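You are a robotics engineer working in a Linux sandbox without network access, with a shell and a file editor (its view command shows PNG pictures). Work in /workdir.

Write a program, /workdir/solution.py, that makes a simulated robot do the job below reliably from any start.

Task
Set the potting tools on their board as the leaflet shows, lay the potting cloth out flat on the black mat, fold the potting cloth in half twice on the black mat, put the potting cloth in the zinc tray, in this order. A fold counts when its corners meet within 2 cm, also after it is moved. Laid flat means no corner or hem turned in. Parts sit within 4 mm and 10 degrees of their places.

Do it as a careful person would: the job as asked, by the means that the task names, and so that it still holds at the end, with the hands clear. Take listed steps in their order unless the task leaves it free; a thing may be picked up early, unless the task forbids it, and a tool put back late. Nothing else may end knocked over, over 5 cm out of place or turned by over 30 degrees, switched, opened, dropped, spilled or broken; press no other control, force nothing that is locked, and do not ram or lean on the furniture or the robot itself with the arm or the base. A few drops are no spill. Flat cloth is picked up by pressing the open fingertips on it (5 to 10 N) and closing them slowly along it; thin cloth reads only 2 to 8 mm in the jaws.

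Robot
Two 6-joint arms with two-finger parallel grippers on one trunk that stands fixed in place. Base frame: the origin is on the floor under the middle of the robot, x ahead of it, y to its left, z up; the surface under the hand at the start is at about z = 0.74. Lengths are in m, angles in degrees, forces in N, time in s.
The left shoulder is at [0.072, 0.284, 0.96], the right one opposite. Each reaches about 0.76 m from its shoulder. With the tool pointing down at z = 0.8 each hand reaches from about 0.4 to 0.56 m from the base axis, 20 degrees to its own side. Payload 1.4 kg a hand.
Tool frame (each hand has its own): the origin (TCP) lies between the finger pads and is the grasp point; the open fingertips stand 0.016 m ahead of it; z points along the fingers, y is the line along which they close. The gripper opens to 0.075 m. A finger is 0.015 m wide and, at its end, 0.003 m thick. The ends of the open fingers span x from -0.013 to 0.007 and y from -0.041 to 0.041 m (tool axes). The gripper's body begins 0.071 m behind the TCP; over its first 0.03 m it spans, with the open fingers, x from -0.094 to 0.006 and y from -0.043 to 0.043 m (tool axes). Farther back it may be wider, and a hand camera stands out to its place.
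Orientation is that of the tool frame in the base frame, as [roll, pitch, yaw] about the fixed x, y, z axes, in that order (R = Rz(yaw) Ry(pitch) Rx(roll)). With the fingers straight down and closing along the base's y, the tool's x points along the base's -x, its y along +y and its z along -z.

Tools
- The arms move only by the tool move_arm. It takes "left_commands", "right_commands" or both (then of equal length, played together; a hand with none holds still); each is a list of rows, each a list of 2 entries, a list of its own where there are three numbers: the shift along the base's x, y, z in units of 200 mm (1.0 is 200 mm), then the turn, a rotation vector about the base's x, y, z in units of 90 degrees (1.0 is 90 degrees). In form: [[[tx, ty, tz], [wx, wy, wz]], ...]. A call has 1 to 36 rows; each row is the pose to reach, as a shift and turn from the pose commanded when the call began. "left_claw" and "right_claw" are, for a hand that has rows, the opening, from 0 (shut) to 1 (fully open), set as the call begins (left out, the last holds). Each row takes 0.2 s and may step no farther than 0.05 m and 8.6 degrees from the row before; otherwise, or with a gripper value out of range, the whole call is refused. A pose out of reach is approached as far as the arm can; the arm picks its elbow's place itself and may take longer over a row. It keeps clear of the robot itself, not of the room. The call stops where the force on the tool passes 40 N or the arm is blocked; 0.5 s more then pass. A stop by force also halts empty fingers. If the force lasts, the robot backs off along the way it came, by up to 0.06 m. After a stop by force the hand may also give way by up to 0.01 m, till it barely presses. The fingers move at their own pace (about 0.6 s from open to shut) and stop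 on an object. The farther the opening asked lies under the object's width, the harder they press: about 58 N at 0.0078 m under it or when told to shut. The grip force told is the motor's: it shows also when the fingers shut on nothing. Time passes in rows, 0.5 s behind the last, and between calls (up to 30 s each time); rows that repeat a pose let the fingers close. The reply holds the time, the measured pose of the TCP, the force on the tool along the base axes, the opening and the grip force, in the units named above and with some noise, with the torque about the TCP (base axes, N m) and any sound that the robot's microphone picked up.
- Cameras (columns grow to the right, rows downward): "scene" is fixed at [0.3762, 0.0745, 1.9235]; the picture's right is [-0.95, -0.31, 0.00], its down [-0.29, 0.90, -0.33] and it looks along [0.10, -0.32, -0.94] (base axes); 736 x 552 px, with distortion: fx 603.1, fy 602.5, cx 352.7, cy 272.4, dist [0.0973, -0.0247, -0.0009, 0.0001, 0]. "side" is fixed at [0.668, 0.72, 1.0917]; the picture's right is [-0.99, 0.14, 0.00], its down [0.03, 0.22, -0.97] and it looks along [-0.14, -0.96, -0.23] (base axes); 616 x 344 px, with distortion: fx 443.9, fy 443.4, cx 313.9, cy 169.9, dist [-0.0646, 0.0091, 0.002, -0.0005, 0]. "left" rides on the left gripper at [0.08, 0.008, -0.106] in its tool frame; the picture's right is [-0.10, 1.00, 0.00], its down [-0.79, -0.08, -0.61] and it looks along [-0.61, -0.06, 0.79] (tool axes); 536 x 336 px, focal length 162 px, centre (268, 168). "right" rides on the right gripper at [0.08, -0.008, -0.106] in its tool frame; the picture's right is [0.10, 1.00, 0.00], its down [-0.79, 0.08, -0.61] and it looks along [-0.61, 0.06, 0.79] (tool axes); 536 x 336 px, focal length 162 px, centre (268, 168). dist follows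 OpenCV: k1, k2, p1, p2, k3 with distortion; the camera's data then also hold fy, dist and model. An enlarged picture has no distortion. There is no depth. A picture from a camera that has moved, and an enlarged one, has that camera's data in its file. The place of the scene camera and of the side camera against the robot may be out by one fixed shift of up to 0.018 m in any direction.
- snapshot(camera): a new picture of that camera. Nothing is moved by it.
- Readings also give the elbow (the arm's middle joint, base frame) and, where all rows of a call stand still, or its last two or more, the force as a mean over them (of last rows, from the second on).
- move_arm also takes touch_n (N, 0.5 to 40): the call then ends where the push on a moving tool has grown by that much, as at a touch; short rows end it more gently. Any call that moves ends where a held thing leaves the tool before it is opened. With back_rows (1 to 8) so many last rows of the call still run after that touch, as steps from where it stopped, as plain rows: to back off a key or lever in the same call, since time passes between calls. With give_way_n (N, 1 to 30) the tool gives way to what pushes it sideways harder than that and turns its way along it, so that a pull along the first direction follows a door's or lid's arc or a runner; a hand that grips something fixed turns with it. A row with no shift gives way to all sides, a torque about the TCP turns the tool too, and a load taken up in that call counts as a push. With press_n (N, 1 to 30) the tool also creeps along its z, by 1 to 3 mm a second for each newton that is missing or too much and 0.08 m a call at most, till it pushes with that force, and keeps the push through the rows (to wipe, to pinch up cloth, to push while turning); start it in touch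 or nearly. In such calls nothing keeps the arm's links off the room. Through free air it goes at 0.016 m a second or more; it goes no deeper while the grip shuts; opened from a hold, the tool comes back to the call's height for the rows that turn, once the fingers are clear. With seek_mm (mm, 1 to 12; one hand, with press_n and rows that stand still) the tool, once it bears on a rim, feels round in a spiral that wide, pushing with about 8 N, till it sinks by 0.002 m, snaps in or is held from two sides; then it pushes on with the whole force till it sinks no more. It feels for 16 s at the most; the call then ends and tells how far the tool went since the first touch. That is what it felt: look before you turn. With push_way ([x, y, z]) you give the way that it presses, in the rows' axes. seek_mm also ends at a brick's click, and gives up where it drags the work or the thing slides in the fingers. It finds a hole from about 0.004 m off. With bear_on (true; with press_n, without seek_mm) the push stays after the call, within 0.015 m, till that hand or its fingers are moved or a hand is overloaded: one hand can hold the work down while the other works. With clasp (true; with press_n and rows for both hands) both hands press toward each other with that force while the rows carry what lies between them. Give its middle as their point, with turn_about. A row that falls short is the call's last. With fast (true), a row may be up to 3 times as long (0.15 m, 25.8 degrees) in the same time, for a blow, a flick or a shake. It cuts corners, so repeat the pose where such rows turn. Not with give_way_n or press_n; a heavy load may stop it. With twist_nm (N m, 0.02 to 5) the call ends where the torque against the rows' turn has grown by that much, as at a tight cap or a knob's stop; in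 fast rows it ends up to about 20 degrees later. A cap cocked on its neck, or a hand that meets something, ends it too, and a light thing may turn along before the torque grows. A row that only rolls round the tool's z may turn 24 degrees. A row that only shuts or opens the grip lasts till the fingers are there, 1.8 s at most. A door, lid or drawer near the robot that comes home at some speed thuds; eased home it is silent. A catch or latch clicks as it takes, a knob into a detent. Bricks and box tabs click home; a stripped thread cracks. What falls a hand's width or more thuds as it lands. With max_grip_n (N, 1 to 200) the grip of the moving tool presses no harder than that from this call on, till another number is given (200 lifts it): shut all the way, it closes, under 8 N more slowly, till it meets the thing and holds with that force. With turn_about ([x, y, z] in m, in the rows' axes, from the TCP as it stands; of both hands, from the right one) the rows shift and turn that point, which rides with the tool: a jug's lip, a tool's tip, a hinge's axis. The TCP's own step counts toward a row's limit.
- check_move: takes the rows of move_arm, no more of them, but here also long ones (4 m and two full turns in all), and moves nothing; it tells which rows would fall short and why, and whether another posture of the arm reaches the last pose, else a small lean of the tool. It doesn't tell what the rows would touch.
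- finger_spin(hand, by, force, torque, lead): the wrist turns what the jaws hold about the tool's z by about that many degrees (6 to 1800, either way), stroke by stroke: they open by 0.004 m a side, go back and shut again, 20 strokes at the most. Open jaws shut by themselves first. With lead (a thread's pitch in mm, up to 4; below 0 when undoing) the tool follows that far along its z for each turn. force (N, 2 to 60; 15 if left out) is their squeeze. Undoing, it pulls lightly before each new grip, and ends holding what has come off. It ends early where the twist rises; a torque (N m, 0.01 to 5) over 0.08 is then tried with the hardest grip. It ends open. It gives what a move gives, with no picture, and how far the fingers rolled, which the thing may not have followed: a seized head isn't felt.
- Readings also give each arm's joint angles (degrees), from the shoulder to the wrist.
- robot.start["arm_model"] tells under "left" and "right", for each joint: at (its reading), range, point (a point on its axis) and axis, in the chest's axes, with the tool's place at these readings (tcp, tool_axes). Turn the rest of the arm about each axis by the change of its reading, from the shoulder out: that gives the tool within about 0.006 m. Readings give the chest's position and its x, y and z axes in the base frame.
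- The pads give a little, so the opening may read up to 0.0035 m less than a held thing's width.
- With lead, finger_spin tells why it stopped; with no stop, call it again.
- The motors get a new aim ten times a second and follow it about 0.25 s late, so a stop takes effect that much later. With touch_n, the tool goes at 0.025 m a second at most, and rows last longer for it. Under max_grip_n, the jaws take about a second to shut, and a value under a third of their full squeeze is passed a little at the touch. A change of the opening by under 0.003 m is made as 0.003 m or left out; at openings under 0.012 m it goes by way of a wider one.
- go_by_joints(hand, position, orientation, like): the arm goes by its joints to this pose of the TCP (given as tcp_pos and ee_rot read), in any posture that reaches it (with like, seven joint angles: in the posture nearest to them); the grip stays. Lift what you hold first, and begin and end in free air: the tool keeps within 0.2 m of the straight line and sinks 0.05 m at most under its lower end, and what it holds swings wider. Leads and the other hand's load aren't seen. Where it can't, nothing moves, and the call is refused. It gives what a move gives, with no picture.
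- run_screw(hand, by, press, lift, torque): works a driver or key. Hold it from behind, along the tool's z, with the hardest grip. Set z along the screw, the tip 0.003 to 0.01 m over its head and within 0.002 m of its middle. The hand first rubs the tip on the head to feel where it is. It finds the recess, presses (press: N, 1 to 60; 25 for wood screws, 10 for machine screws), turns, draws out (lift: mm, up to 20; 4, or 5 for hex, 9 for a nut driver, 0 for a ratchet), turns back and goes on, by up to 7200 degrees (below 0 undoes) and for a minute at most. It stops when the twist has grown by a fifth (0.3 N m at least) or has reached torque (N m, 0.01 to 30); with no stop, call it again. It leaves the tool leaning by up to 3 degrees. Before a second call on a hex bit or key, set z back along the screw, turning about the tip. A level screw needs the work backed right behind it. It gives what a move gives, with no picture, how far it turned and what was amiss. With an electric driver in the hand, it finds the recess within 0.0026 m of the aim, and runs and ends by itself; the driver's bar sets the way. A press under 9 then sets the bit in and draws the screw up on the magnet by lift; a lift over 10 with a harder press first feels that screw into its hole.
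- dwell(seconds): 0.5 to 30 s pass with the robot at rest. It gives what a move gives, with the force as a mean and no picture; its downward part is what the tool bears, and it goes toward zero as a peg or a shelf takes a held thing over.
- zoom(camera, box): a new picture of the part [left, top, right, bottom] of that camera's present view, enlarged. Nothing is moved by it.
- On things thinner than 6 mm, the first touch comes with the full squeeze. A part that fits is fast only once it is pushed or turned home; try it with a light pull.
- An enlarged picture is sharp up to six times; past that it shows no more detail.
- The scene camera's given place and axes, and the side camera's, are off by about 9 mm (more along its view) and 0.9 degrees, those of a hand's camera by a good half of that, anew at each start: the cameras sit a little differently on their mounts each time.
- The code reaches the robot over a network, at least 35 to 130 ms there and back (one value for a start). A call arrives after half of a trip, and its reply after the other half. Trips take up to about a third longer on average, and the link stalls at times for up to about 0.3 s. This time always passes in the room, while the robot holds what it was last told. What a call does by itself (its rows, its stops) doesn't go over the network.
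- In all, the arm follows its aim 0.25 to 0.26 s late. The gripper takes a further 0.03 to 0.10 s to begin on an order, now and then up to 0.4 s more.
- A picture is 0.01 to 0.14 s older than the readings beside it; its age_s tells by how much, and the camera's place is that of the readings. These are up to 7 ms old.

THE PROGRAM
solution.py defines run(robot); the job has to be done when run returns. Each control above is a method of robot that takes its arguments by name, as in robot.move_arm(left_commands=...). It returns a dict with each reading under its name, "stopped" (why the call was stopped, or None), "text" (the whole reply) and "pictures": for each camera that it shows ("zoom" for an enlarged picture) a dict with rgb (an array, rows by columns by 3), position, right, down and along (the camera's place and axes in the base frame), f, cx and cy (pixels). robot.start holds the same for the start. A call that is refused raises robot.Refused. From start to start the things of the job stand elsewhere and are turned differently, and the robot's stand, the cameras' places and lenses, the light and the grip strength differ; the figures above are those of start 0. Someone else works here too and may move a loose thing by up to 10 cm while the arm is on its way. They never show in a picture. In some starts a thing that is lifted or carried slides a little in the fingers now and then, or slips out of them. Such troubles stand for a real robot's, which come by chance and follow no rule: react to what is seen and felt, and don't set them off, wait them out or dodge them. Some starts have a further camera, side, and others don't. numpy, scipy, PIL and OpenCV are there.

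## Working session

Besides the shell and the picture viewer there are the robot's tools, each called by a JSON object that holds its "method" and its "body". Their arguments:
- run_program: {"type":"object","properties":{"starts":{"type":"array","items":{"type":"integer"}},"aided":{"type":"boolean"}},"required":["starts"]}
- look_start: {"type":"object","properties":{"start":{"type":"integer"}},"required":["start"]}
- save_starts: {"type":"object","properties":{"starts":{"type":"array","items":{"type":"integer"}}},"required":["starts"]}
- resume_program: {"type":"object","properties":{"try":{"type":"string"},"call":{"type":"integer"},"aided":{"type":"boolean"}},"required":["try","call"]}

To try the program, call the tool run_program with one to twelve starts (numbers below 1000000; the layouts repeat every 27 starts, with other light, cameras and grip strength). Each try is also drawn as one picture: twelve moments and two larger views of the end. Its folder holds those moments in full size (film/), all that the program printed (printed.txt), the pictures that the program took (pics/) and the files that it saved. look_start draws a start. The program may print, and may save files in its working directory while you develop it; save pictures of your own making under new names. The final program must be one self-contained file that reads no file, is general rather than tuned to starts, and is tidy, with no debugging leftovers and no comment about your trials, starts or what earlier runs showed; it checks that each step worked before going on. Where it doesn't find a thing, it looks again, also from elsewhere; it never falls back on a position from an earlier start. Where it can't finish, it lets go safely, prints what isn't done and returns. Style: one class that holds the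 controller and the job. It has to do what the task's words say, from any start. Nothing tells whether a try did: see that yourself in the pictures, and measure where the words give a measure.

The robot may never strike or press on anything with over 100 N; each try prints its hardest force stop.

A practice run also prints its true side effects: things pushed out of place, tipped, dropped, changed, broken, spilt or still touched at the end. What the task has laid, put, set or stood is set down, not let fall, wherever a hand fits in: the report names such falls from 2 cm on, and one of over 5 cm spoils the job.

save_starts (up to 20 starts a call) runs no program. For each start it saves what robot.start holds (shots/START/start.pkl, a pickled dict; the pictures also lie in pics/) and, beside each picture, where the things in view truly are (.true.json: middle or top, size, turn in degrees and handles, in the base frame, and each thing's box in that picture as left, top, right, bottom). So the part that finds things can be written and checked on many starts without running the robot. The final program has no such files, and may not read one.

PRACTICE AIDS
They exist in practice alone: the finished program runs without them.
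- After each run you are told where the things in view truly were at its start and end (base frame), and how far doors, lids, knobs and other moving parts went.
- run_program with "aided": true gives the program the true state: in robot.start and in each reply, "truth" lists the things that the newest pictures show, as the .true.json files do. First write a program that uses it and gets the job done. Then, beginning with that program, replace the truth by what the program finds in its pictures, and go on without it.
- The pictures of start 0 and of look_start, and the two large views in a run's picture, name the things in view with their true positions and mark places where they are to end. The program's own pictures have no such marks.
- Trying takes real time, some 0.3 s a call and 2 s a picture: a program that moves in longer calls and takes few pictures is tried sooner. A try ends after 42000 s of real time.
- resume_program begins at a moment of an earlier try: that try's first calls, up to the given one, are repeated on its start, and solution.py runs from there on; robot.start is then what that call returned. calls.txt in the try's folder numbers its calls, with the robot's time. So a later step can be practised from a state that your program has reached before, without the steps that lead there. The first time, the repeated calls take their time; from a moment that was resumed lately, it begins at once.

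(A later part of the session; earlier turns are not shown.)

```bash
cd /workdir; cat src/f_items.py
```

```text
# ---------------------------------------------------------------- the potting tools

def lathed(profile, sides=32):
    """Corner points of a body turned about z; the profile lists heights and radii in mm."""
    angles = (np.arange(sides) + 0.5) * 2 * math.pi / sides
    return np.array([[r * math.cos(a), r * math.sin(a), z] for z, r in profile for a in angles]) / 1000


def lying(points):
    return points[:, [2, 0, 1]]


def flat_head(outline, thick):
    """Corner points of a tool's head from half of its outline, in mm."""
    return np.array([[x, s * y, z * thick / 2] for x, y in outline for s in (1, -1) for z in (1, -1)]) / 1000


def wires(*lines):
    """Convex pieces of wire along polylines, in mm."""
    return [np.vstack([box_corners(p, 1.1) for p in ends]) / 1000 for line in lines for ends in zip(line, line[1:])]


def stands(T):
    return T[2, 2] > 0.5


def spout_turned(cam, T):
    """A bottle's pose turned to where its spout shows as a dark line; in doubt it keeps its heading or the opposite one."""
    angles = np.radians(np.arange(0, 360, 3))
    turns = np.array([slid(T, [0, 0, a]) for a in angles])
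    middle = project(cam, placed(turns, np.linspace(SPOUT[:6].mean(0), SPOUT[6:].mean(0), 8)[2:] - BOTTLE_GRIP * UP))
    across = np.diff(middle[:, [0, -1]], axis=1)[..., ::-1] * [1, -1]
    across *= 0.0042 * cam.f[0] / norm(apply(T, SPOUT[0] - BOTTLE_GRIP * UP) - cam.T[:3, 3]) / (np.linalg.norm(across, axis=2, keepdims=True) + 1e-9)
    line, *sides = (np.log(sample(cam.image, middle + s * across).mean(2) + 8) for s in (0, 1, -1))
    scores = ndimage.gaussian_filter1d(np.clip(np.minimum(*sides) - line, 0, 0.8).mean(1), 1.5, mode="wrap")
    return turns[(scores + np.exp(-(np.sin(angles) / 0.1) ** 2) * (0.17 + 0.03 * np.cos(angles))).argmax()]


def head_turned(cam, T):
    """A tool's pose turned end for end if its shaft shows at the other end of the handle."""
    def streaks(P):
        strip = apply(P, box_grid((0.051, 0), (0.008, 0.012), 0.001)).reshape(17, -1, 3)
        return np.abs(np.diff(np.log(sample(cam.image, project(cam, strip)).mean((0, 2)) + 8))).sum()

    return max(T, slid(T, [0, 0, math.pi]), key=streaks)


def kit_item(name, seat, parts, **traits):
    """A thing made of convex (colour, points) parts; the first is the one by which it is found."""
    item = NS(name=name, seat=pose(p=seat), parts=[NS(colour=c, points=p) for c, p in parts], solids=[], **traits)
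    points = []
    for part in item.parts:
        low, high = part.points.min(0), part.points.max(0)
        half = (high - low) / 2
        radius = half[:2].min() * item.upright
        item.solids.append(solid(pose(p=low + half), half - [radius, radius, 0], radius))
        lattice = np.array(list(itertools.product(*(np.linspace(a, b, math.ceil((b - a) / 0.02) + 1) for a, b in zip(low, high)))))
        points.append(lattice - np.maximum(distance_to(item.solids[-1], lattice), 0)[:, None]
                      * np.array([unit((p - low - half) * [1, 1, 0]) for p in lattice]))
    item.bulk = np.concatenate(points)
    return item


def upright(name, step, well, parts, grip_height, width, force, pointed=lambda cam, T: T):
    """A round thing; its frame lies on its axis, at the height where it is gripped."""
    grasps = [pose(R, 0.003 * R[:, 0]) for yaw in np.radians(np.arange(0, 360, 15))
              for R in (hand_axes(yaw, lean) for lean in np.radians([-26, -14, 0, 12, 24, 33, 41, 47, 52]))]
    raising = [pose(TOPPLED.T @ hand_axes(math.pi * (lean > 0), lean)) for lean in np.radians([-33, -29, -25, 34, 38, 42, 46])]
    turning = [pose(TOPPLED.T @ hand_axes(yaw, lean)) for yaw in (0, math.pi) for lean in np.radians([-24, -12, 0, 12, 24, 36])]
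    parts = [(colour, points - grip_height * UP) for colour, points in parts]
    return kit_item(name, [*well, grip_height - WELL_DEPTH], parts, step=step, upright=True, rest=grip_height, width=width, force=force,
                    opening=width + 0.014, sway=0.17, grasps=np.array(grasps), raising=np.array(raising), turning=np.array(turning),
                    tilts=np.eye(4)[None], pointed=pointed)


def hand_tool(name, step, head, blade, eighths=(0, 1, -1, 2), head_colour="grey+black"):
    """A tool with an eight-sided handle; its frame lies in the middle of that, with x toward its head.

    Its blade shows by which of these eighths of a turn it lies rolled over."""
    tag = name.split()[0]
    grasps = [pose(R, [0.008, 0, -GRIP_DEPTH + abs(R[2, 0]) * 0.006] - R @ FINGERTIP) for yaw in (0, math.pi)
              for R in (hand_axes(yaw, lean) for lean in np.radians(np.arange(-24, 41, 8)))]
    parts = [("pale" if tag == "white" else tag, lying(lathed([(-39, 7), (-36, 9.74), (36, 9.74), (39, 7)], 8)))]
    parts += [(head_colour, head[0])] + [(None, points) for points in head[1:]]
    tilts = [pose(turn([a, 0, 0]), [0, -0.009 * a, 0.011 * abs(a)]) for a in np.radians([0, -7, 7, -13, 13, -18, 18])]
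    return kit_item(name, [SLOT_X, TAGS[tag] + 0.001, 0.009 - SLOT_DEPTH], parts, step=step, upright=False, rest=0.009, width=0.018, force=25,
                    opening=0.029, sway=0.42, grasps=np.array(grasps), tilts=np.array(tilts), pointed=head_turned,
                    blade=NS(parts=[NS(colour=head_colour, points=points) for points in blade]), eighths=eighths)


def shaft(end):
    return lying(lathed([(41, 1.9), (end, 1.9)], 8))


WELL_DEPTH, SLOT_DEPTH = 0.012, 0.006
RIB, RIB_WIDTH = np.array([SLOT_X - 0.024, -0.009, -0.004]), 0.02
BOTTLE_GRIP, GRIP_DEPTH = 0.061, 0.004
TOPPLED, NEARLY_RAISED = turn([0, math.pi / 2, 0]), pose(turn([0, 0.19, 0]), 0.003 * UP)
BRISTLES = flat_head([(62, 8), (99, 11), (102, 0)], 5)
SPOUT = np.vstack([lying(lathed([(1, 2)], 6)) + [0, 0, 0.1145], lying(lathed([(19, 1.8)], 6)) + [0, 0, 0.1235]])
# The number after each name is its step on the leaflet.
KIT = [
    upright("air blower", 2, (0.041, 0.136), [
        ("orange", lathed([(13, 17), (18, 20.3), (23, 22.5), (30, 24.2), (39, 24.6), (48, 24.0), (55, 21.5), (73, 7.3)])),
        ("black", lathed([(0, 17.5), (13, 17.5)])), ("black", lathed([(73, 7.3), (82, 3)], 12)),
        ("black", lathed([(82, 3), (111, 1.7)], 8))], 0.046, 0.049, 10),
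    upright("squeeze bottle", 2, (-0.043, 0.136), [
        ("grey", lathed([(0, 19.5), (2.5, 21), (64, 21), (80, 11)])), ("black", lathed([(80, 11), (91, 11), (97, 3)], 16)),
        ("black", lathed([(97, 2), (112, 2)], 6)), ("black", SPOUT)], BOTTLE_GRIP, 0.042, 10, spout_turned),
    upright("twine spool", 3, (0.041, 0.066), [
        ("tan", lathed([(45, 19), (50, 19)])), ("tan", lathed([(5, 17.7), (45, 17.7)])), ("tan", lathed([(0, 19), (5, 19)]))],
        0.036, 0.036, 16),
    upright("powder tub", 3, (-0.043, 0.066), [
        ("green", lathed([(36.3, 25), (46, 25), (47, 24)])), ("green+grey", lathed([(0, 23), (2, 23.8), (36.3, 24.2)]))],
        0.036, 0.05, 14),
    hand_tool("white fork", 4, [shaft(72), flat_head([(72, 7), (107, 7)], 2)], [flat_head([(71, 2), (76, 7), (106, 6.3)], 2)]),
    hand_tool("purple dibber", 4, [shaft(90), shaft(103)], [], (0,)),
    hand_tool("blue brush", 5, [BRISTLES, flat_head([(39, 8), (62, 8)], 6)], [BRISTLES], head_colour="wood+tan"),
    hand_tool("yellow rake", 5, [shaft(74), flat_head([(74, 13), (104, 13)], 18) + [0, 0, 0.003]],
              wires(*([(76, 0, 0), (87, y, 0), (100, y, 0), (104, y, 10)] for y in (-10, 0, 10))), (0, 1, -1, 2, -2, 3, -3, 4)),
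    hand_tool("red spade", 5, [shaft(59), flat_head([(60, 11), (106, 11)], 3)], [flat_head([(61, 11), (93, 11), (107, 2.5)], 2)]),
]


def convex_outline(cam, T, part):
    """The part's corner points that make its outline in this camera, in order, and their pixels."""
    pixels = project(cam, apply(T, part.points)).astype(np.float32)
    hull = cv2.convexHull(pixels, returnPoints=False)[:, 0]
    return part.points[hull], pixels[hull]


def silhouette(cam, T, item, step=0.0025):
    """The stretches of an item's coloured parts' outlines that its other parts leave in view."""
    eye = apply(inverse(T), cam.T[:3, 3])
    outlines = [convex_outline(cam, T, part) for part in item.parts]
    edges = []
    for part, (corners, _) in zip(item.parts, outlines):
        if part.colour is None:
            continue
        sides = np.roll(corners, -1, 0) - corners
        lengths = np.linalg.norm(np.cross(sides, unit(corners[0] - eye)), axis=1) + 1e-9
        at = np.arange(step / 2, lengths.sum(), step)
        k = np.searchsorted(lengths.cumsum(), at)
        points = corners[k] + sides[k] * (1 - (lengths.cumsum()[k] - at) / lengths[k])[:, None]
        tangents, normals = sides[k] / np.linalg.norm(sides[k], axis=1)[:, None], np.cross(sides[k], points - eye)
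        normals /= (np.linalg.norm(normals, axis=1) * np.sign(((points - part.points.mean(0)) * normals).sum(1)))[:, None]
        beside, shown = project(cam, apply(T, points + 0.0008 * normals)), np.ones(len(points), bool)
        for other, (_, hull) in zip(item.parts, outlines):
            in_front = norm(other.points.mean(0) - eye) < norm(part.points.mean(0) - eye)
            if other is not part and (in_front or (other.colour or "-")[:5] == part.colour[:5]):
                shown &= [cv2.pointPolygonTest(hull, tuple(u), False) < 0 for u in beside.tolist()]
        edges.append(edge(points[shown], normals[shown], part.colour, tangents=tangents[shown]))
    return [e for e in edges if len(e.points)]


def outline_scores(cam, edges, poses, depth):
    """How well an outline shows at each of the poses, judged at this depth on either side of it."""
    total, weight = np.zeros(len(poses)), 1e-9
    for e in edges:
        image, rarity = likeness(cam, e.inside), np.exp(4 * (e.normals @ e.normals.T - 1)).sum(1) ** -0.8
        rarity *= math.sqrt(len(rarity)) / rarity.sum() * (1 if e is edges[0] else 0.6)
        weight += rarity.sum()
        for i in range(0, len(poses), 8000):
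            inner, outer = (project(cam, placed(poses[i:i + 8000], e.points + s * depth * e.normals)) for s in (-1, 1))
            total[i:i + 8000] += stands_out(*(sample(m, side) for m in (image, cam.image) for side in (inner, outer))) @ rarity
    return total / weight


def poses_round(T, axes, ranges, steps):
    """A lattice of poses round one: turns about its origin, then shifts, along the axes."""
    counts = [round(r / s) if s else 0 for r, s in zip(ranges, steps)]
    v = np.array(list(itertools.product(*(range(-n, n + 1) for n in counts)))) * steps
    poses = np.tile(T, (len(v), 1, 1))
    poses[:, :3, :3] = Rotation.from_rotvec(v[:, :3] @ axes.T).as_matrix() @ T[:3, :3]
    poses[:, :3, 3] += v[:, 3:] @ axes.T
    return poses


def match_item(cam, item, poses, steps, axes=np.eye(3), doubt=lambda poses: 0.0):
    """The pose where an item's outline shows best, less the doubt about it, sought in a lattice with these steps and refined."""
    steps, scores, best = np.array(steps), np.zeros(len(poses)), []
    kinds = np.unique(poses[:, :3, :3].round(1).reshape(-1, 9), axis=0, return_inverse=True)[1].ravel()
    for kind in range(kinds.max() + 1):
        alike = poses[kinds == kind]
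        scores[kinds == kind] = outline_scores(cam, silhouette(cam, alike[len(alike) // 2], item, 0.007), alike, 0.6 * steps[3])
    scores -= doubt(poses)
    while len(best) < 8 and scores.max() > -9:
        best.append(poses[scores.argmax()])
        scores[np.linalg.norm(poses[:, :3, 3] - best[-1][:3, 3], axis=1) < steps[3] * (0.5 + 0.5 * len(best))] = -9
    for steps in (steps / 2, steps / 4):
        trials = np.array([poses_round(T, axes, steps, steps) for T in best])
        scores = np.array([outline_scores(cam, silhouette(cam, T, item, 0.004), t, max(0.001, 0.7 * steps[3])) - doubt(t)
                           for T, t in zip(best, trials)])
        best = trials[np.arange(len(best)), scores.argmax(1)]
    return best[scores.max(1).argmax()]


def fit_item(cam, item, T, spread, axes=np.eye(3), start=None):
    """Fits an item's pose to a picture; the spread is of its turn and shift from T along the axes. Quality runs from 0 to 1."""
    def moved(v):
        return nudged(T, np.r_[axes @ v[:3], axes @ v[3:]])

    def views(v):
        return [(cam, moved(v), lambda: silhouette(cam, moved(v), item), None)]

    scale = 0.001 * cam.f[0] / apply(inverse(cam.T), T[:3, 3])[2]
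    start = None if start is None else (pose_change(T, start)[::-1] @ axes).ravel()
    fit = fit_outlines(views, spread, [math.ceil(r * scale) for r in (1.6, 1, 0.6)], start, max(0.8, 0.4 * scale))
    fit.pose = moved(fit.v)
    fit.quality = (fit.share + outline_scores(cam, silhouette(cam, fit.pose, item), fit.pose[None], 0.0015)[0]) / 2
    return fit


def spot_item(cam, item, T, spread, axes=np.eye(3)):
    """Seeks and fits an item round a pose; the spread is of its turn and shift along the axes."""
    def doubt(poses):
        turns = Rotation.from_matrix(poses[:, :3, :3] @ T[:3, :3].T).as_rotvec()
        return 0.02 * ((np.hstack([turns @ axes, (poses[:, :3, 3] - T[:3, 3]) @ axes]) / spread) ** 2).sum(1)

    spread, steps = np.array(spread), np.repeat([0.09, 0.003], 3)
    steps[spread < 0.4 * steps] = 0
    found = match_item(cam, item, poses_round(T, axes, 2.7 * spread, steps), steps, axes, doubt)
    return max((fit_item(cam, item, T, spread, axes, start) for start in (found, T)), key=lambda f: f.quality - doubt(f.pose[None])[0])


def rolled(angle):
    return pose(turn([angle, 0, 0]))


def roll_scores(cam, item, T):
    """How sharply the outline of a tool's blade shows for each of the ways in which the tool may lie."""
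    scores = []
    for P in (T @ rolled(k * math.pi / 4) for k in item.eighths):
        edges, poses = silhouette(cam, P, item.blade, 0.001), poses_round(P, T[:3, :3], [0, 0, 0.02, 0.002, 0, 0], [0, 0, 0.004, 0.001, 0, 0])
        inner, outer = (sample(cam.image, project(cam, placed(poses, np.vstack([e.points + depth * e.normals for e in edges]))))
                        for depth in (-0.0004, 0.0004))
        step = np.linalg.norm((inner - outer) / (inner + outer + 60), axis=2)
        scores.append((step / (step + 0.1)).mean(1).max())
    return np.array(scores)


def squashed(item, closing, gap):
    """An item as it looks when jaws that close along this axis of its own have pressed it to their gap."""
    main, by = item.parts[0], min(0.0, (gap + 0.001) / item.width - 1)
    main = NS(colour=main.colour, points=main.points + by * np.outer(main.points @ closing, closing))
    return NS(**{**vars(item), "parts": [main] + item.parts[1:]})


def pale_bar(cam, poses):
    """How clearly a handle shows at each of the poses that is lighter or warmer than the ground on all its sides."""
    if "warmth" not in cam.maps:
        cam.maps["warmth"] = cv2.blur(cam.tones[..., 2] + 2 * (cam.tones[..., 0] - cam.tones[..., 1]), (3, 3))
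    axis, scores = box_grid((0, 0), (0.03, 0), 0.01), []
    ends = np.array([[-0.047, 0, 0], [0.048, 0.008, 0], [0.048, -0.008, 0]])
    for i in range(0, len(poses), 8000):
        top, *round_it = (project(cam, placed(poses[i:i + 8000], points)) for points in (axis + 0.005 * UP, axis + [0, 0.015, 0], axis - [0, 0.015, 0], ends))
        inner, left, right, beyond = (sample(cam.maps["warmth"], pixels) for pixels in (top, *round_it))
        sides = (np.clip((inner - np.maximum(left, right)) / 0.12, 0, 1) * sample(likeness(cam, "pale"), top)).mean(1)
        scores.append(sides * (0.4 + 0.6 * np.clip((inner[:, [0, -1, -1]] - beyond) / 0.12, 0, 1).mean(1)))
    return np.concatenate(scores)


def fit_from_afar(cam, item, T):
    """Fits an item that rests at about this pose, and tells which way it points."""
    spread = np.array([1e-4, 1e-4, 1e-4 if item.upright and stands(T) else 0.05, 0.003, 0.003, 1e-4])
    fit = fit_item(cam, item, T, spread)
    fit = fit_item(cam, item, item.pointed(cam, fit.pose) if stands(T) else fit.pose, spread)
    if item.parts[0].colour == "pale":
        fit.quality = 0.6 * fit.quality + 0.4 * pale_bar(cam, fit.pose[None])[0]
    return fit


def seek_item(cam, item, ground, known, toppled=False):
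    """Seeks an item over the ground (n x 3) where it may be; gives its fit, or None. A round one keeps its known heading."""
    colour, base = item.parts[0].colour, TOPPLED if toppled else np.eye(3)
    places = ground + (item.width / 2 if toppled else item.rest) * UP
    if len(places):
        places = places[sample(likeness(cam, colour), project(cam, places + item.parts[0].points.mean(0) * (not toppled))[None])[0] > 0.4]
    if not len(places):
        return None
    yaws = np.arange(0, 360, 20) if toppled else [0] if item.upright else np.arange(-90, 90, 7.5)
    poses = level_poses(places, heading(known[:, 0]) + np.radians(yaws), base)
    groups = [poses]
    if colour == "pale":
        groups, poses = [], poses[np.argsort(-pale_bar(cam, poses))[:600]]
        while len(poses) and len(groups) < 4:
            near = np.linalg.norm(poses[:, :3, 3] - poses[0, :3, 3], axis=1) < 0.035
            groups, poses = groups + [poses[near][:12]], poses[~near]
    steps = [0, 0, 0.35 if toppled else 0.14 * (not item.upright), 0.004, 0.004, 0]
    return max((fit_from_afar(cam, item, match_item(cam, item, group, steps)) for group in groups), key=lambda fit: fit.quality)


def better(fit, other):
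    """The better of two fits of an item, either of which may be None; it takes more to believe that it has toppled."""
    return max((f for f in (fit, other) if f), key=lambda f: f.quality + 0.06 * stands(f.pose), default=None)


STAND_OFF, LIFT_Z = pose(p=[0, 0, -0.07]), TABLE_Z + 0.04
# How far out and up a carried item may leave its direct, low way.
DETOURS = np.array(sorted([(0.0, -0.009), *itertools.product(np.arange(-7, 6) * 0.035, np.arange(6) * 0.027)], key=norm))


def balls_at(points, radius):
    return np.column_stack([points, np.full(len(points), radius)])


def cheapest_route(costs, detours):
    """Which detour to take at each step, from none to none or a dip, by their costs (steps x detours); and the total."""
    change = np.linalg.norm(detours[:, None] - detours, axis=2)
    change = 3 * change + 100 * (change > 0.066)
    totals, backs = costs[0] + 100 * (np.arange(len(detours)) > 1), []
    for row in costs[1:]:
        backs.append((totals + change).argmin(1))
        totals = (totals + change).min(1) + row
    route = [totals[:2].argmin()]
    for back in backs[::-1]:
        route.insert(0, back[route[0]])
    return route, float(totals[:2].min())
```

```bash
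cd /workdir; ls runs | tail -8; grep -v "^   seek\|board share" runs/086_start87/dev.txt | cut -c1-220 | sed -n 1,140p
```

```text
085_start60
085_start63
085_start66
085_start79
086_start58
086_start62
086_start68
086_start87
survey 0.54
calib 3.2
   shove left [-111.  106.    0.] cost 0.2 lean 22 share 0.95 159
   [short] 59 ached as far as the arm can: row 1 (row 1: the arm would meet the robot's body; short by 0.004 m and 1.0 degrees) right_tcp_pos: [0.0146, -0.5426, 0.996] right_ee_rot: [-180.0, 9.9, 80.0] right_ft_for
   [short] 61 ached as far as the arm can: row 1 (row 1: the arm would meet the robot's body; short by 0.025 m and 3.0 degrees) right_tcp_pos: [0.0146, -0.5426, 0.996] right_ee_rot: [-180.0, 9.9, 80.0] right_ft_for
   [short] 63 ached as far as the arm can: row 1 (row 1: the arm would meet the robot's body; short by 0.023 m and 2.0 degrees) right_tcp_pos: [0.0146, -0.5426, 0.996] right_ee_rot: [-180.0, 9.9, 80.0] right_ft_for
   haul left [-119.  114.    0.] miss 27.1 [-2.9 -0.9  1.7 -1.7  3.  -3.3] [3.2, -1.8, -0.3]
   shove left [-93.  68.   0.] cost 0.2 lean 27 share 0.95 130
   haul left [-103.   75.    0.] miss 3.4 [0.1 0.  0.5 0.  0.2 0.1] [4.0, 0.5, 2.9]
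MOVE air blower left seat cost 3.5 lean 33 h 0.851 to [0.16 0.72] t 139
   look left 0.79 0.74 [ 3.5  1.1 -3. ] err [ 3 11 -3] 4 tilt 0
   grip left 0.0432 [[0.2, -0.3, 0.3], [0.2, -0.1, 0.0]]
   in hand 0.71 0.56 [[0.3, 0.4, 0.5], [-0.0, -1.2, -0.0]] err [-20   1   5] 4 tilt 2
   seat 0.94 83 [ 0.3  0.3 -0.4 -3.6  0.3  3.1] sd [1.  1.3 0.6]
   down [[0.4, 0.5, 0.9], [0.1, -0.2, 0.1]] [-1.9, -3.1, 4.8]
   seat 0.98 94 [ 0.2  0.2 -0.2 -3.8  0.4  3.9] sd [1.  1.5 0.7]
   sits 0.79 0.68 [[1.0, -1.0, 0.6], [0.6, 0.9, 0.0]] TRUE [-0.7  0.8 -0.8] -4 tilt 0
===== air blower True TRUE [-0.7  0.8 -0.8] -4 tilt 0
MOVE squeeze bottle left seat cost 2.4 lean 41 h 0.866 to [0.09 0.77] t 184
   look left 0.70 0.70 [ 4.6  2.3 -3.9] err [ 3 14 -4] 4 tilt 0
   grip left 0.0412 [[-3.3, -0.1, -2.6], [-0.2, -0.2, 0.1]]
   in hand 0.81 0.76 [[3.2, 0.4, 1.6], [-0.2, -0.5, 0.0]] err [-21   2   8] 1 tilt 3
   seat 0.80 73 [ 0.1 -0.  -0.4 -3.1  0.9  2.3] sd [2.3 1.7 1.5]
   down [[-0.0, 0.4, 4.0], [0.2, -0.7, 0.2]] [-0.8, 0.2, 7.8]
   seat 0.77 115 [ 0.2  0.  -0.3 -1.8 -0.9  1.9] sd [1.9 1.1 1.4]
   sits 0.47 0.45 [[0.6, 0.6, 1.4], [0.6, 1.1, -0.0]] TRUE [ 1.5  1.6 -0.8] -2 tilt 0
===== squeeze bottle True TRUE [ 1.5  1.6 -0.8] -2 tilt 0
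MOVE squeeze bottle left seat cost 0.1 lean 12 h 0.840 to [0.09 0.77] t 230
   look left 0.59 0.25 [-4.3  1.5  2.8] err [-21   5   4] -63 tilt 0
   grip left 0.0419 [[-3.4, -0.5, -5.8], [0.2, -0.7, -0.0]]
   in hand 0.41 0.24 [[0.1, 0.0, 0.9], [0.1, 0.4, -0.0]] err [-20   1   5] -63 tilt 6
   seat 0.92 367 [ 0.4  0.6  0.2 -2.3 -0.   5.7] sd [0.6 0.9 0.9]
   down [[0.7, -1.0, 6.9], [-0.2, -0.1, -0.6]] [0.2, -0.9, 7.3]
   in hand 0.41 0.24 [[-1.2, 0.2, 1.1], [0.2, -0.2, 0.0]] err [-18   0   8] -64 tilt 5
   seat 0.91 356 [ 0.5  0.6 -0.1 -0.8  0.8  7.2] sd [0.6 0.9 0.8]
   down [[-0.2, 0.2, -1.2], [0.1, -0.2, 0.1]] [0.8, 0.7, 4.8]
   seat 0.83 349 [ 0.3  0.4 -0.1  0.4  0.5  6.3] sd [0.7 0.9 1.1]
   sits 0.71 0.60 [[3.7, -2.1, 1.6], [-0.1, 1.8, -0.0]] TRUE [ 1.9 -0.6 -0.8] 66 tilt 0
===== squeeze bottle False TRUE [ 1.9 -0.6 -0.8] 66 tilt 0
   stay squeeze bottle 0.84 [ 4. -5. -0.] 0 err [-16   1   8] -65 tilt 0
MOVE squeeze bottle left seat cost 0.0 lean -0 h 0.841 to [0.09 0.77] t 267
   look left 0.57 0.40 [0.1 0.8 1.2] err [-16   2   9] -65 tilt 0
   grip left 0.0416 [[-0.2, -0.1, 1.5], [-0.5, -0.1, -0.1]]
   in hand 0.61 0.41 [[-1.6, 0.9, -1.0], [-0.1, 3.6, 0.0]] err [-17   1   8] -64 tilt 1
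   seat 0.86 320 [-0.1  0.3  0.1 -3.2 -0.6  4.4] sd [0.7 1.3 1.6]
   down [[5.9, -0.2, 10.6], [0.4, -1.9, -0.3]] [1.3, -0.2, 7.4]
   in hand 0.34 0.21 [[-3.1, -0.1, -5.7], [-0.1, -5.3, -0.0]] err [-16   2   4] -60 tilt 18
   seat 0.91 345 [ 0.1  0.2  0.1 -1.4  0.2  5.6] sd [0.7 1.2 1.4]
   down [[6.1, 2.7, 9.4], [0.6, -1.7, -0.4]] [0.9, -0.5, 6.3]
   in hand 0.30 0.20 [[1.2, -0.1, -1.6], [0.0, 1.8, 0.0]] err [-24   1   8] -56 tilt 33
   seat 0.91 343 [ 0.1  0.2  0.1 -2.5 -0.1  5.5] sd [0.7 1.2 1.5]
   down [[3.9, 1.6, 8.1], [0.5, -1.5, 0.2]] [1.3, -0.5, 5.4]
   in hand 0.33 0.24 [[0.1, -0.1, -0.4], [0.1, 0.3, 0.0]] err [-22  -1   8] -57 tilt 40
   seat 0.93 353 [ 0.1  0.3 -0.4  0.7 -1.1  5.4] sd [0.7 1.1 1.1]
   down [[3.6, -0.4, 6.8], [0.3, -0.7, -0.4]] [1.3, -1.4, 6.2]
   in hand 0.32 0.20 [[0.5, 0.3, -2.0], [0.0, 1.9, 0.0]] err [-25   0   8] -59 tilt 47
   seat 0.82 313 [ 0.1  0.2 -0.1 -1.2 -0.5  5.5] sd [0.7 1.3 1.6]
   down [[-0.8, 1.7, 0.2], [0.5, -0.1, 0.1]] [-0.3, -0.2, 2.5]
   seat 0.81 319 [ 0.1  0.2 -0.3  0.6 -0.3  5.9] sd [0.8 1.1 1.2]
   sits 0.22 0.15 [[0.7, -0.5, 0.0], [0.2, 0.1, 0.0]] TRUE [  5.7  12.5 -36.8] 159 tilt 99
===== squeeze bottle False TRUE [  5.7  12.5 -36.8] 159 tilt 99
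   stay squeeze bottle 0.30 [11. 11.  0.] 3 err [-21   8  42] -155 tilt 99
MOVE squeeze bottle left relay cost 5.7 lean -78 h 0.868 to [0.28 0.13] t 324
   look left 0.55 0.49 [-0.3  3.5  1.6] err [-18   4  10] 68 tilt 99
   grip left 0.0409 [[-0.1, 0.2, -3.8], [-0.0, -0.0, 0.0]]
   in hand 0.60 0.63 [[1.2, -0.1, -1.1], [0.0, 1.5, -0.2]] err [-5  2  0] -94 tilt 95
   down [[-1.2, 0.7, -4.4], [0.1, -0.1, -0.0]] [-0.6, 1.1, 0.8]
===== squeeze bottle False TRUE [ 526.2 -395.5  -48.8] -12 tilt 90
MOVE squeeze bottle left relay cost 5.2 lean -78 h 0.841 to [0.22 0.25] t 362
   look left 0.71 0.81 [-1.6 -3.4  1. ] err [-6  3  2] 92 tilt 90
   grip left 0.0409 [[0.2, 0.3, 0.0], [0.1, -0.2, -0.2]]
   in hand 0.52 0.54 [[0.9, 0.0, -3.1], [-0.0, 3.5, -0.5]] err [-8  4  0] -89 tilt 91
   down [[-1.5, -0.0, -3.4], [-0.0, 0.0, 0.0]] [-1.1, 0.9, 5.1]
===== squeeze bottle False TRUE [ 406.6 -336.7  -48.8] -93 tilt 90
MOVE twine spool left seat cost 3.0 lean 41 h 0.841 to [0.12 0.66] t 398
   look left 1.01 0.93 [ 5.7  2.6 -4.8] err [ 1 16 -5] 4 tilt 0
   grip left 0.0355 [[-1.3, 0.8, -1.7], [-0.2, -0.1, 0.1]]
   in hand 0.27 0.30 [[-0.9, -0.2, -3.4], [-0.0, -0.5, 0.0]] err [-25 -10  -8] 5 tilt 2
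   seat 0.82 130 [ 0.4  0.2 -0.3 -3.  -1.5  2.8] sd [0.7 0.3 0.5]
   down [[0.6, 8.8, 3.5], [2.2, -0.1, -0.2]] [-0.9, -0.7, 4.7]
   in hand 0.33 0.39 [[0.2, -0.1, -0.2], [0.0, -2.4, 0.0]] err [-23  -8  -4] 5 tilt 2
   seat 0.83 132 [ 0.6  0.  -0.6 -2.1 -0.6  3.7] sd [0.8 0.3 0.5]
   down [[0.8, 7.6, 2.2], [2.1, -0.3, -0.4]] [0.2, -1.0, 4.0]
   seat 0.87 197 [ 0.5  0.3 -0.2 -4.1 -1.4  3. ] sd [0.6 0.3 0.5]
   sits 0.47 0.39 [[-4.6, 2.4, 0.5], [0.1, -0.1, 0.0]] TRUE [-3.3 20.6 11.2] -5 tilt 0
===== twine spool False TRUE [-3.3 20.6 11.2] -5 tilt 0
   stay twine spool 0.41 [  7. -12.  -0.] 0 err [-21 -27  -7] 5 tilt 0
MOVE powder tub left seat cost 2.5 lean 41 h 0.841 to [0.05 0.71] t 442
   look left 0.82 0.85 [ 3.6  0.8 -4.7] err [ 1 14 -5] 4 tilt 0
   grip left 0.0484 [[-2.1, -0.1, -0.5], [-0.1, -0.2, -0.1]]
   in hand 0.57 0.49 [[3.7, 0.5, 2.0], [0.0, 0.5, 0.0]] err [-22   1   9] 5 tilt 3
   seat 0.85 153 [ 0.3  0.2 -0.2 -4.1  1.   3.3] sd [0.3 0.4 0.8]
   down [[1.7, -1.2, 3.4], [-0.1, -1.4, 0.3]] [-2.3, -3.3, 8.9]
   seat 0.90 184 [ 0.4  0.2 -0.6 -3.9  0.8  3.9] sd [1.2 0.7 0.8]
   sits 0.46 0.39 [[1.9, 0.1, 2.4], [0.4, 0.7, -0.0]] TRUE [ 0.8  2.6 -0.3] -4 tilt 0
===== powder tub True TRUE [ 0.8  2.6 -0.3] -4 tilt 0
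MOVE twine spool left seat cost 0.8 lean 41 h 0.814 to [0.12 0.66] t 488
   look left 0.86 0.79 [-3.5 -1.2  2.4] err [-19   2   3] 5 tilt 0
   grip left 0.0356 [[-0.1, 0.5, -0.2], [-0.3, 0.1, 0.0]]
   in hand 0.64 0.70 [[-0.4, 0.9, -1.0], [0.1, -1.0, -0.0]] err [-18   3   4] 7 tilt 1
   seat 0.86 107 [ 0.4  0.3 -0.5 -4.5 -0.   4. ] sd [0.8 0.3 0.5]
   down [[1.2, 15.7, 9.7], [4.0, -0.5, 0.1]] [-0.3, -1.5, 7.1]
   in hand 0.56 0.57 [[-0.4, -0.2, 0.8], [0.1, -0.0, 0.0]] err [-16   1   5] 7 tilt 2
   seat 0.90 113 [ 0.4  0.1 -0.7 -1.2 -1.   3.8] sd [0.7 0.3 0.5]
   down [[0.5, 0.4, -1.1], [0.1, -0.2, -0.1]] [-2.0, -1.9, 5.3]
   seat 0.91 170 [ 0.4  0.3 -0.4 -4.  -1.3  3.1] sd [0.7 0.3 0.5]
   sits 0.74 0.74 [[1.7, 0.7, -0.2], [-0.1, 0.7, -0.0]] TRUE [ 0.1  1.6 -0.8] -6 tilt 0
===== twine spool True TRUE [ 0.1  1.6 -0.8] -6 tilt 0
MOVE white fork left relay cost 7.2 lean -0 h 0.801 to [0.34 0.19] t 520
   look left 0.52 0.49 [8.  6.1 1.1] err [ 6 14  1] 0 tilt 0
   floor 5.9 of 12.0 [-0.9, 0.6, 4.8]
   grip left 0.0173 [[-0.4, 0.2, -1.0], [-0.1, -0.1, -0.0]]
   in hand 0.60 0.60 [[0.6, 0.3, -0.2], [0.0, 2.1, -0.2]] err [-2  7  0] 1 tilt 1
   down [[-1.6, -0.6, -2.8], [-0.1, 0.1, 0.4]] [-1.0, 0.9, 4.1]
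MOVE white fork left seat cost 3.3 lean 16 h 0.829 to [0.02 0.67] t 556
   look left 0.85 0.78 [-4.9 -2.  -0.5] err [-7  5  0] 0 tilt 0
   floor 6.3 of 12.0 [-1.3, -0.2, 9.0]
   grip left 0.0173 [[-0.2, -0.7, -0.2], [0.2, -0.0, 0.0]]
   in hand 0.60 0.53 [[0.1, -0.0, -2.5], [0.0, 2.3, -0.1]] err [-18   0   9] 1 tilt 3
   seat 0.78 184 [ 0.7  0.7 -0.1 -2.4 -1.3  4.8] sd [0.6 0.4 0.3]
   down [[0.6, -1.9, 0.8], [0.0, 0.3, -0.2]] [-0.3, -1.2, 5.2]
   seat 0.73 208 [ 0.6  0.5 -0.1 -0.4 -1.   4.6] sd [0.7 0.4 0.5]
   sits 0.78 0.75 [[0.7, -0.3, 0.5], [-0.3, 0.2, -0.2]] TRUE [ 0.2  0.3 -0.8] -1 tilt 0
   look left 0.76 0.71 [-0.9  1.1  0.3] err [-17   1   6] 1 tilt 0
   look left 0.48 0.39 [-2.4 -2.   1.1] err [-18  -2   7] 3 tilt 0
   roll None [147. 167. 126. 143.] err [-16   0   6] 2 tilt 0
===== white fork True TRUE [ 0.2  0.3 -0.8] -1 tilt 0
MOVE purple dibber left relay cost 6.4 lean 8 h 0.802 to [0.28 0.16] t 600
   look left 0.66 0.57 [ 1.9  3.7 -1.4] err [-3 14 -2] 0 tilt 0
   floor 4.7 of 12.0 [-1.0, 0.0, 4.1]
   grip left 0.0173 [[0.5, 0.1, 0.5], [-0.0, 0.4, -0.0]]
   in hand 0.87 0.82 [[2.2, -0.2, -1.2], [0.0, 1.6, -0.3]] err [-7  2 -2] 0 tilt 0
   down [[-0.6, 1.8, -2.6], [0.3, 0.1, 0.0]] [0.3, 0.3, 4.1]
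MOVE purple dibber left seat cost 3.0 lean -0 h 0.877 to [-0.    0.64] t 632
   look left 0.72 0.64 [ 0.4  1.5 -1.8] err [-6  3 -2] 1 tilt 0
   floor 4.2 of 12.0 [-3.1, -1.0, 10.4]
   grip left 0.0175 [[0.4, 0.5, -0.5], [-0.1, 0.0, 0.0]]
   in hand 0.72 0.67 [[-1.5, 0.3, -2.9], [0.0, 1.2, 0.2]] err [-17   0   7] 1 tilt 6
   seat 0.79 201 [ 1.   0.5 -0.  -0.2 -1.5  5.4] sd [0.4 0.3 0.3]
   down [[-0.5, 0.6, 0.0], [0.1, 0.1, 0.0]] [-1.2, 0.3, 4.8]
```

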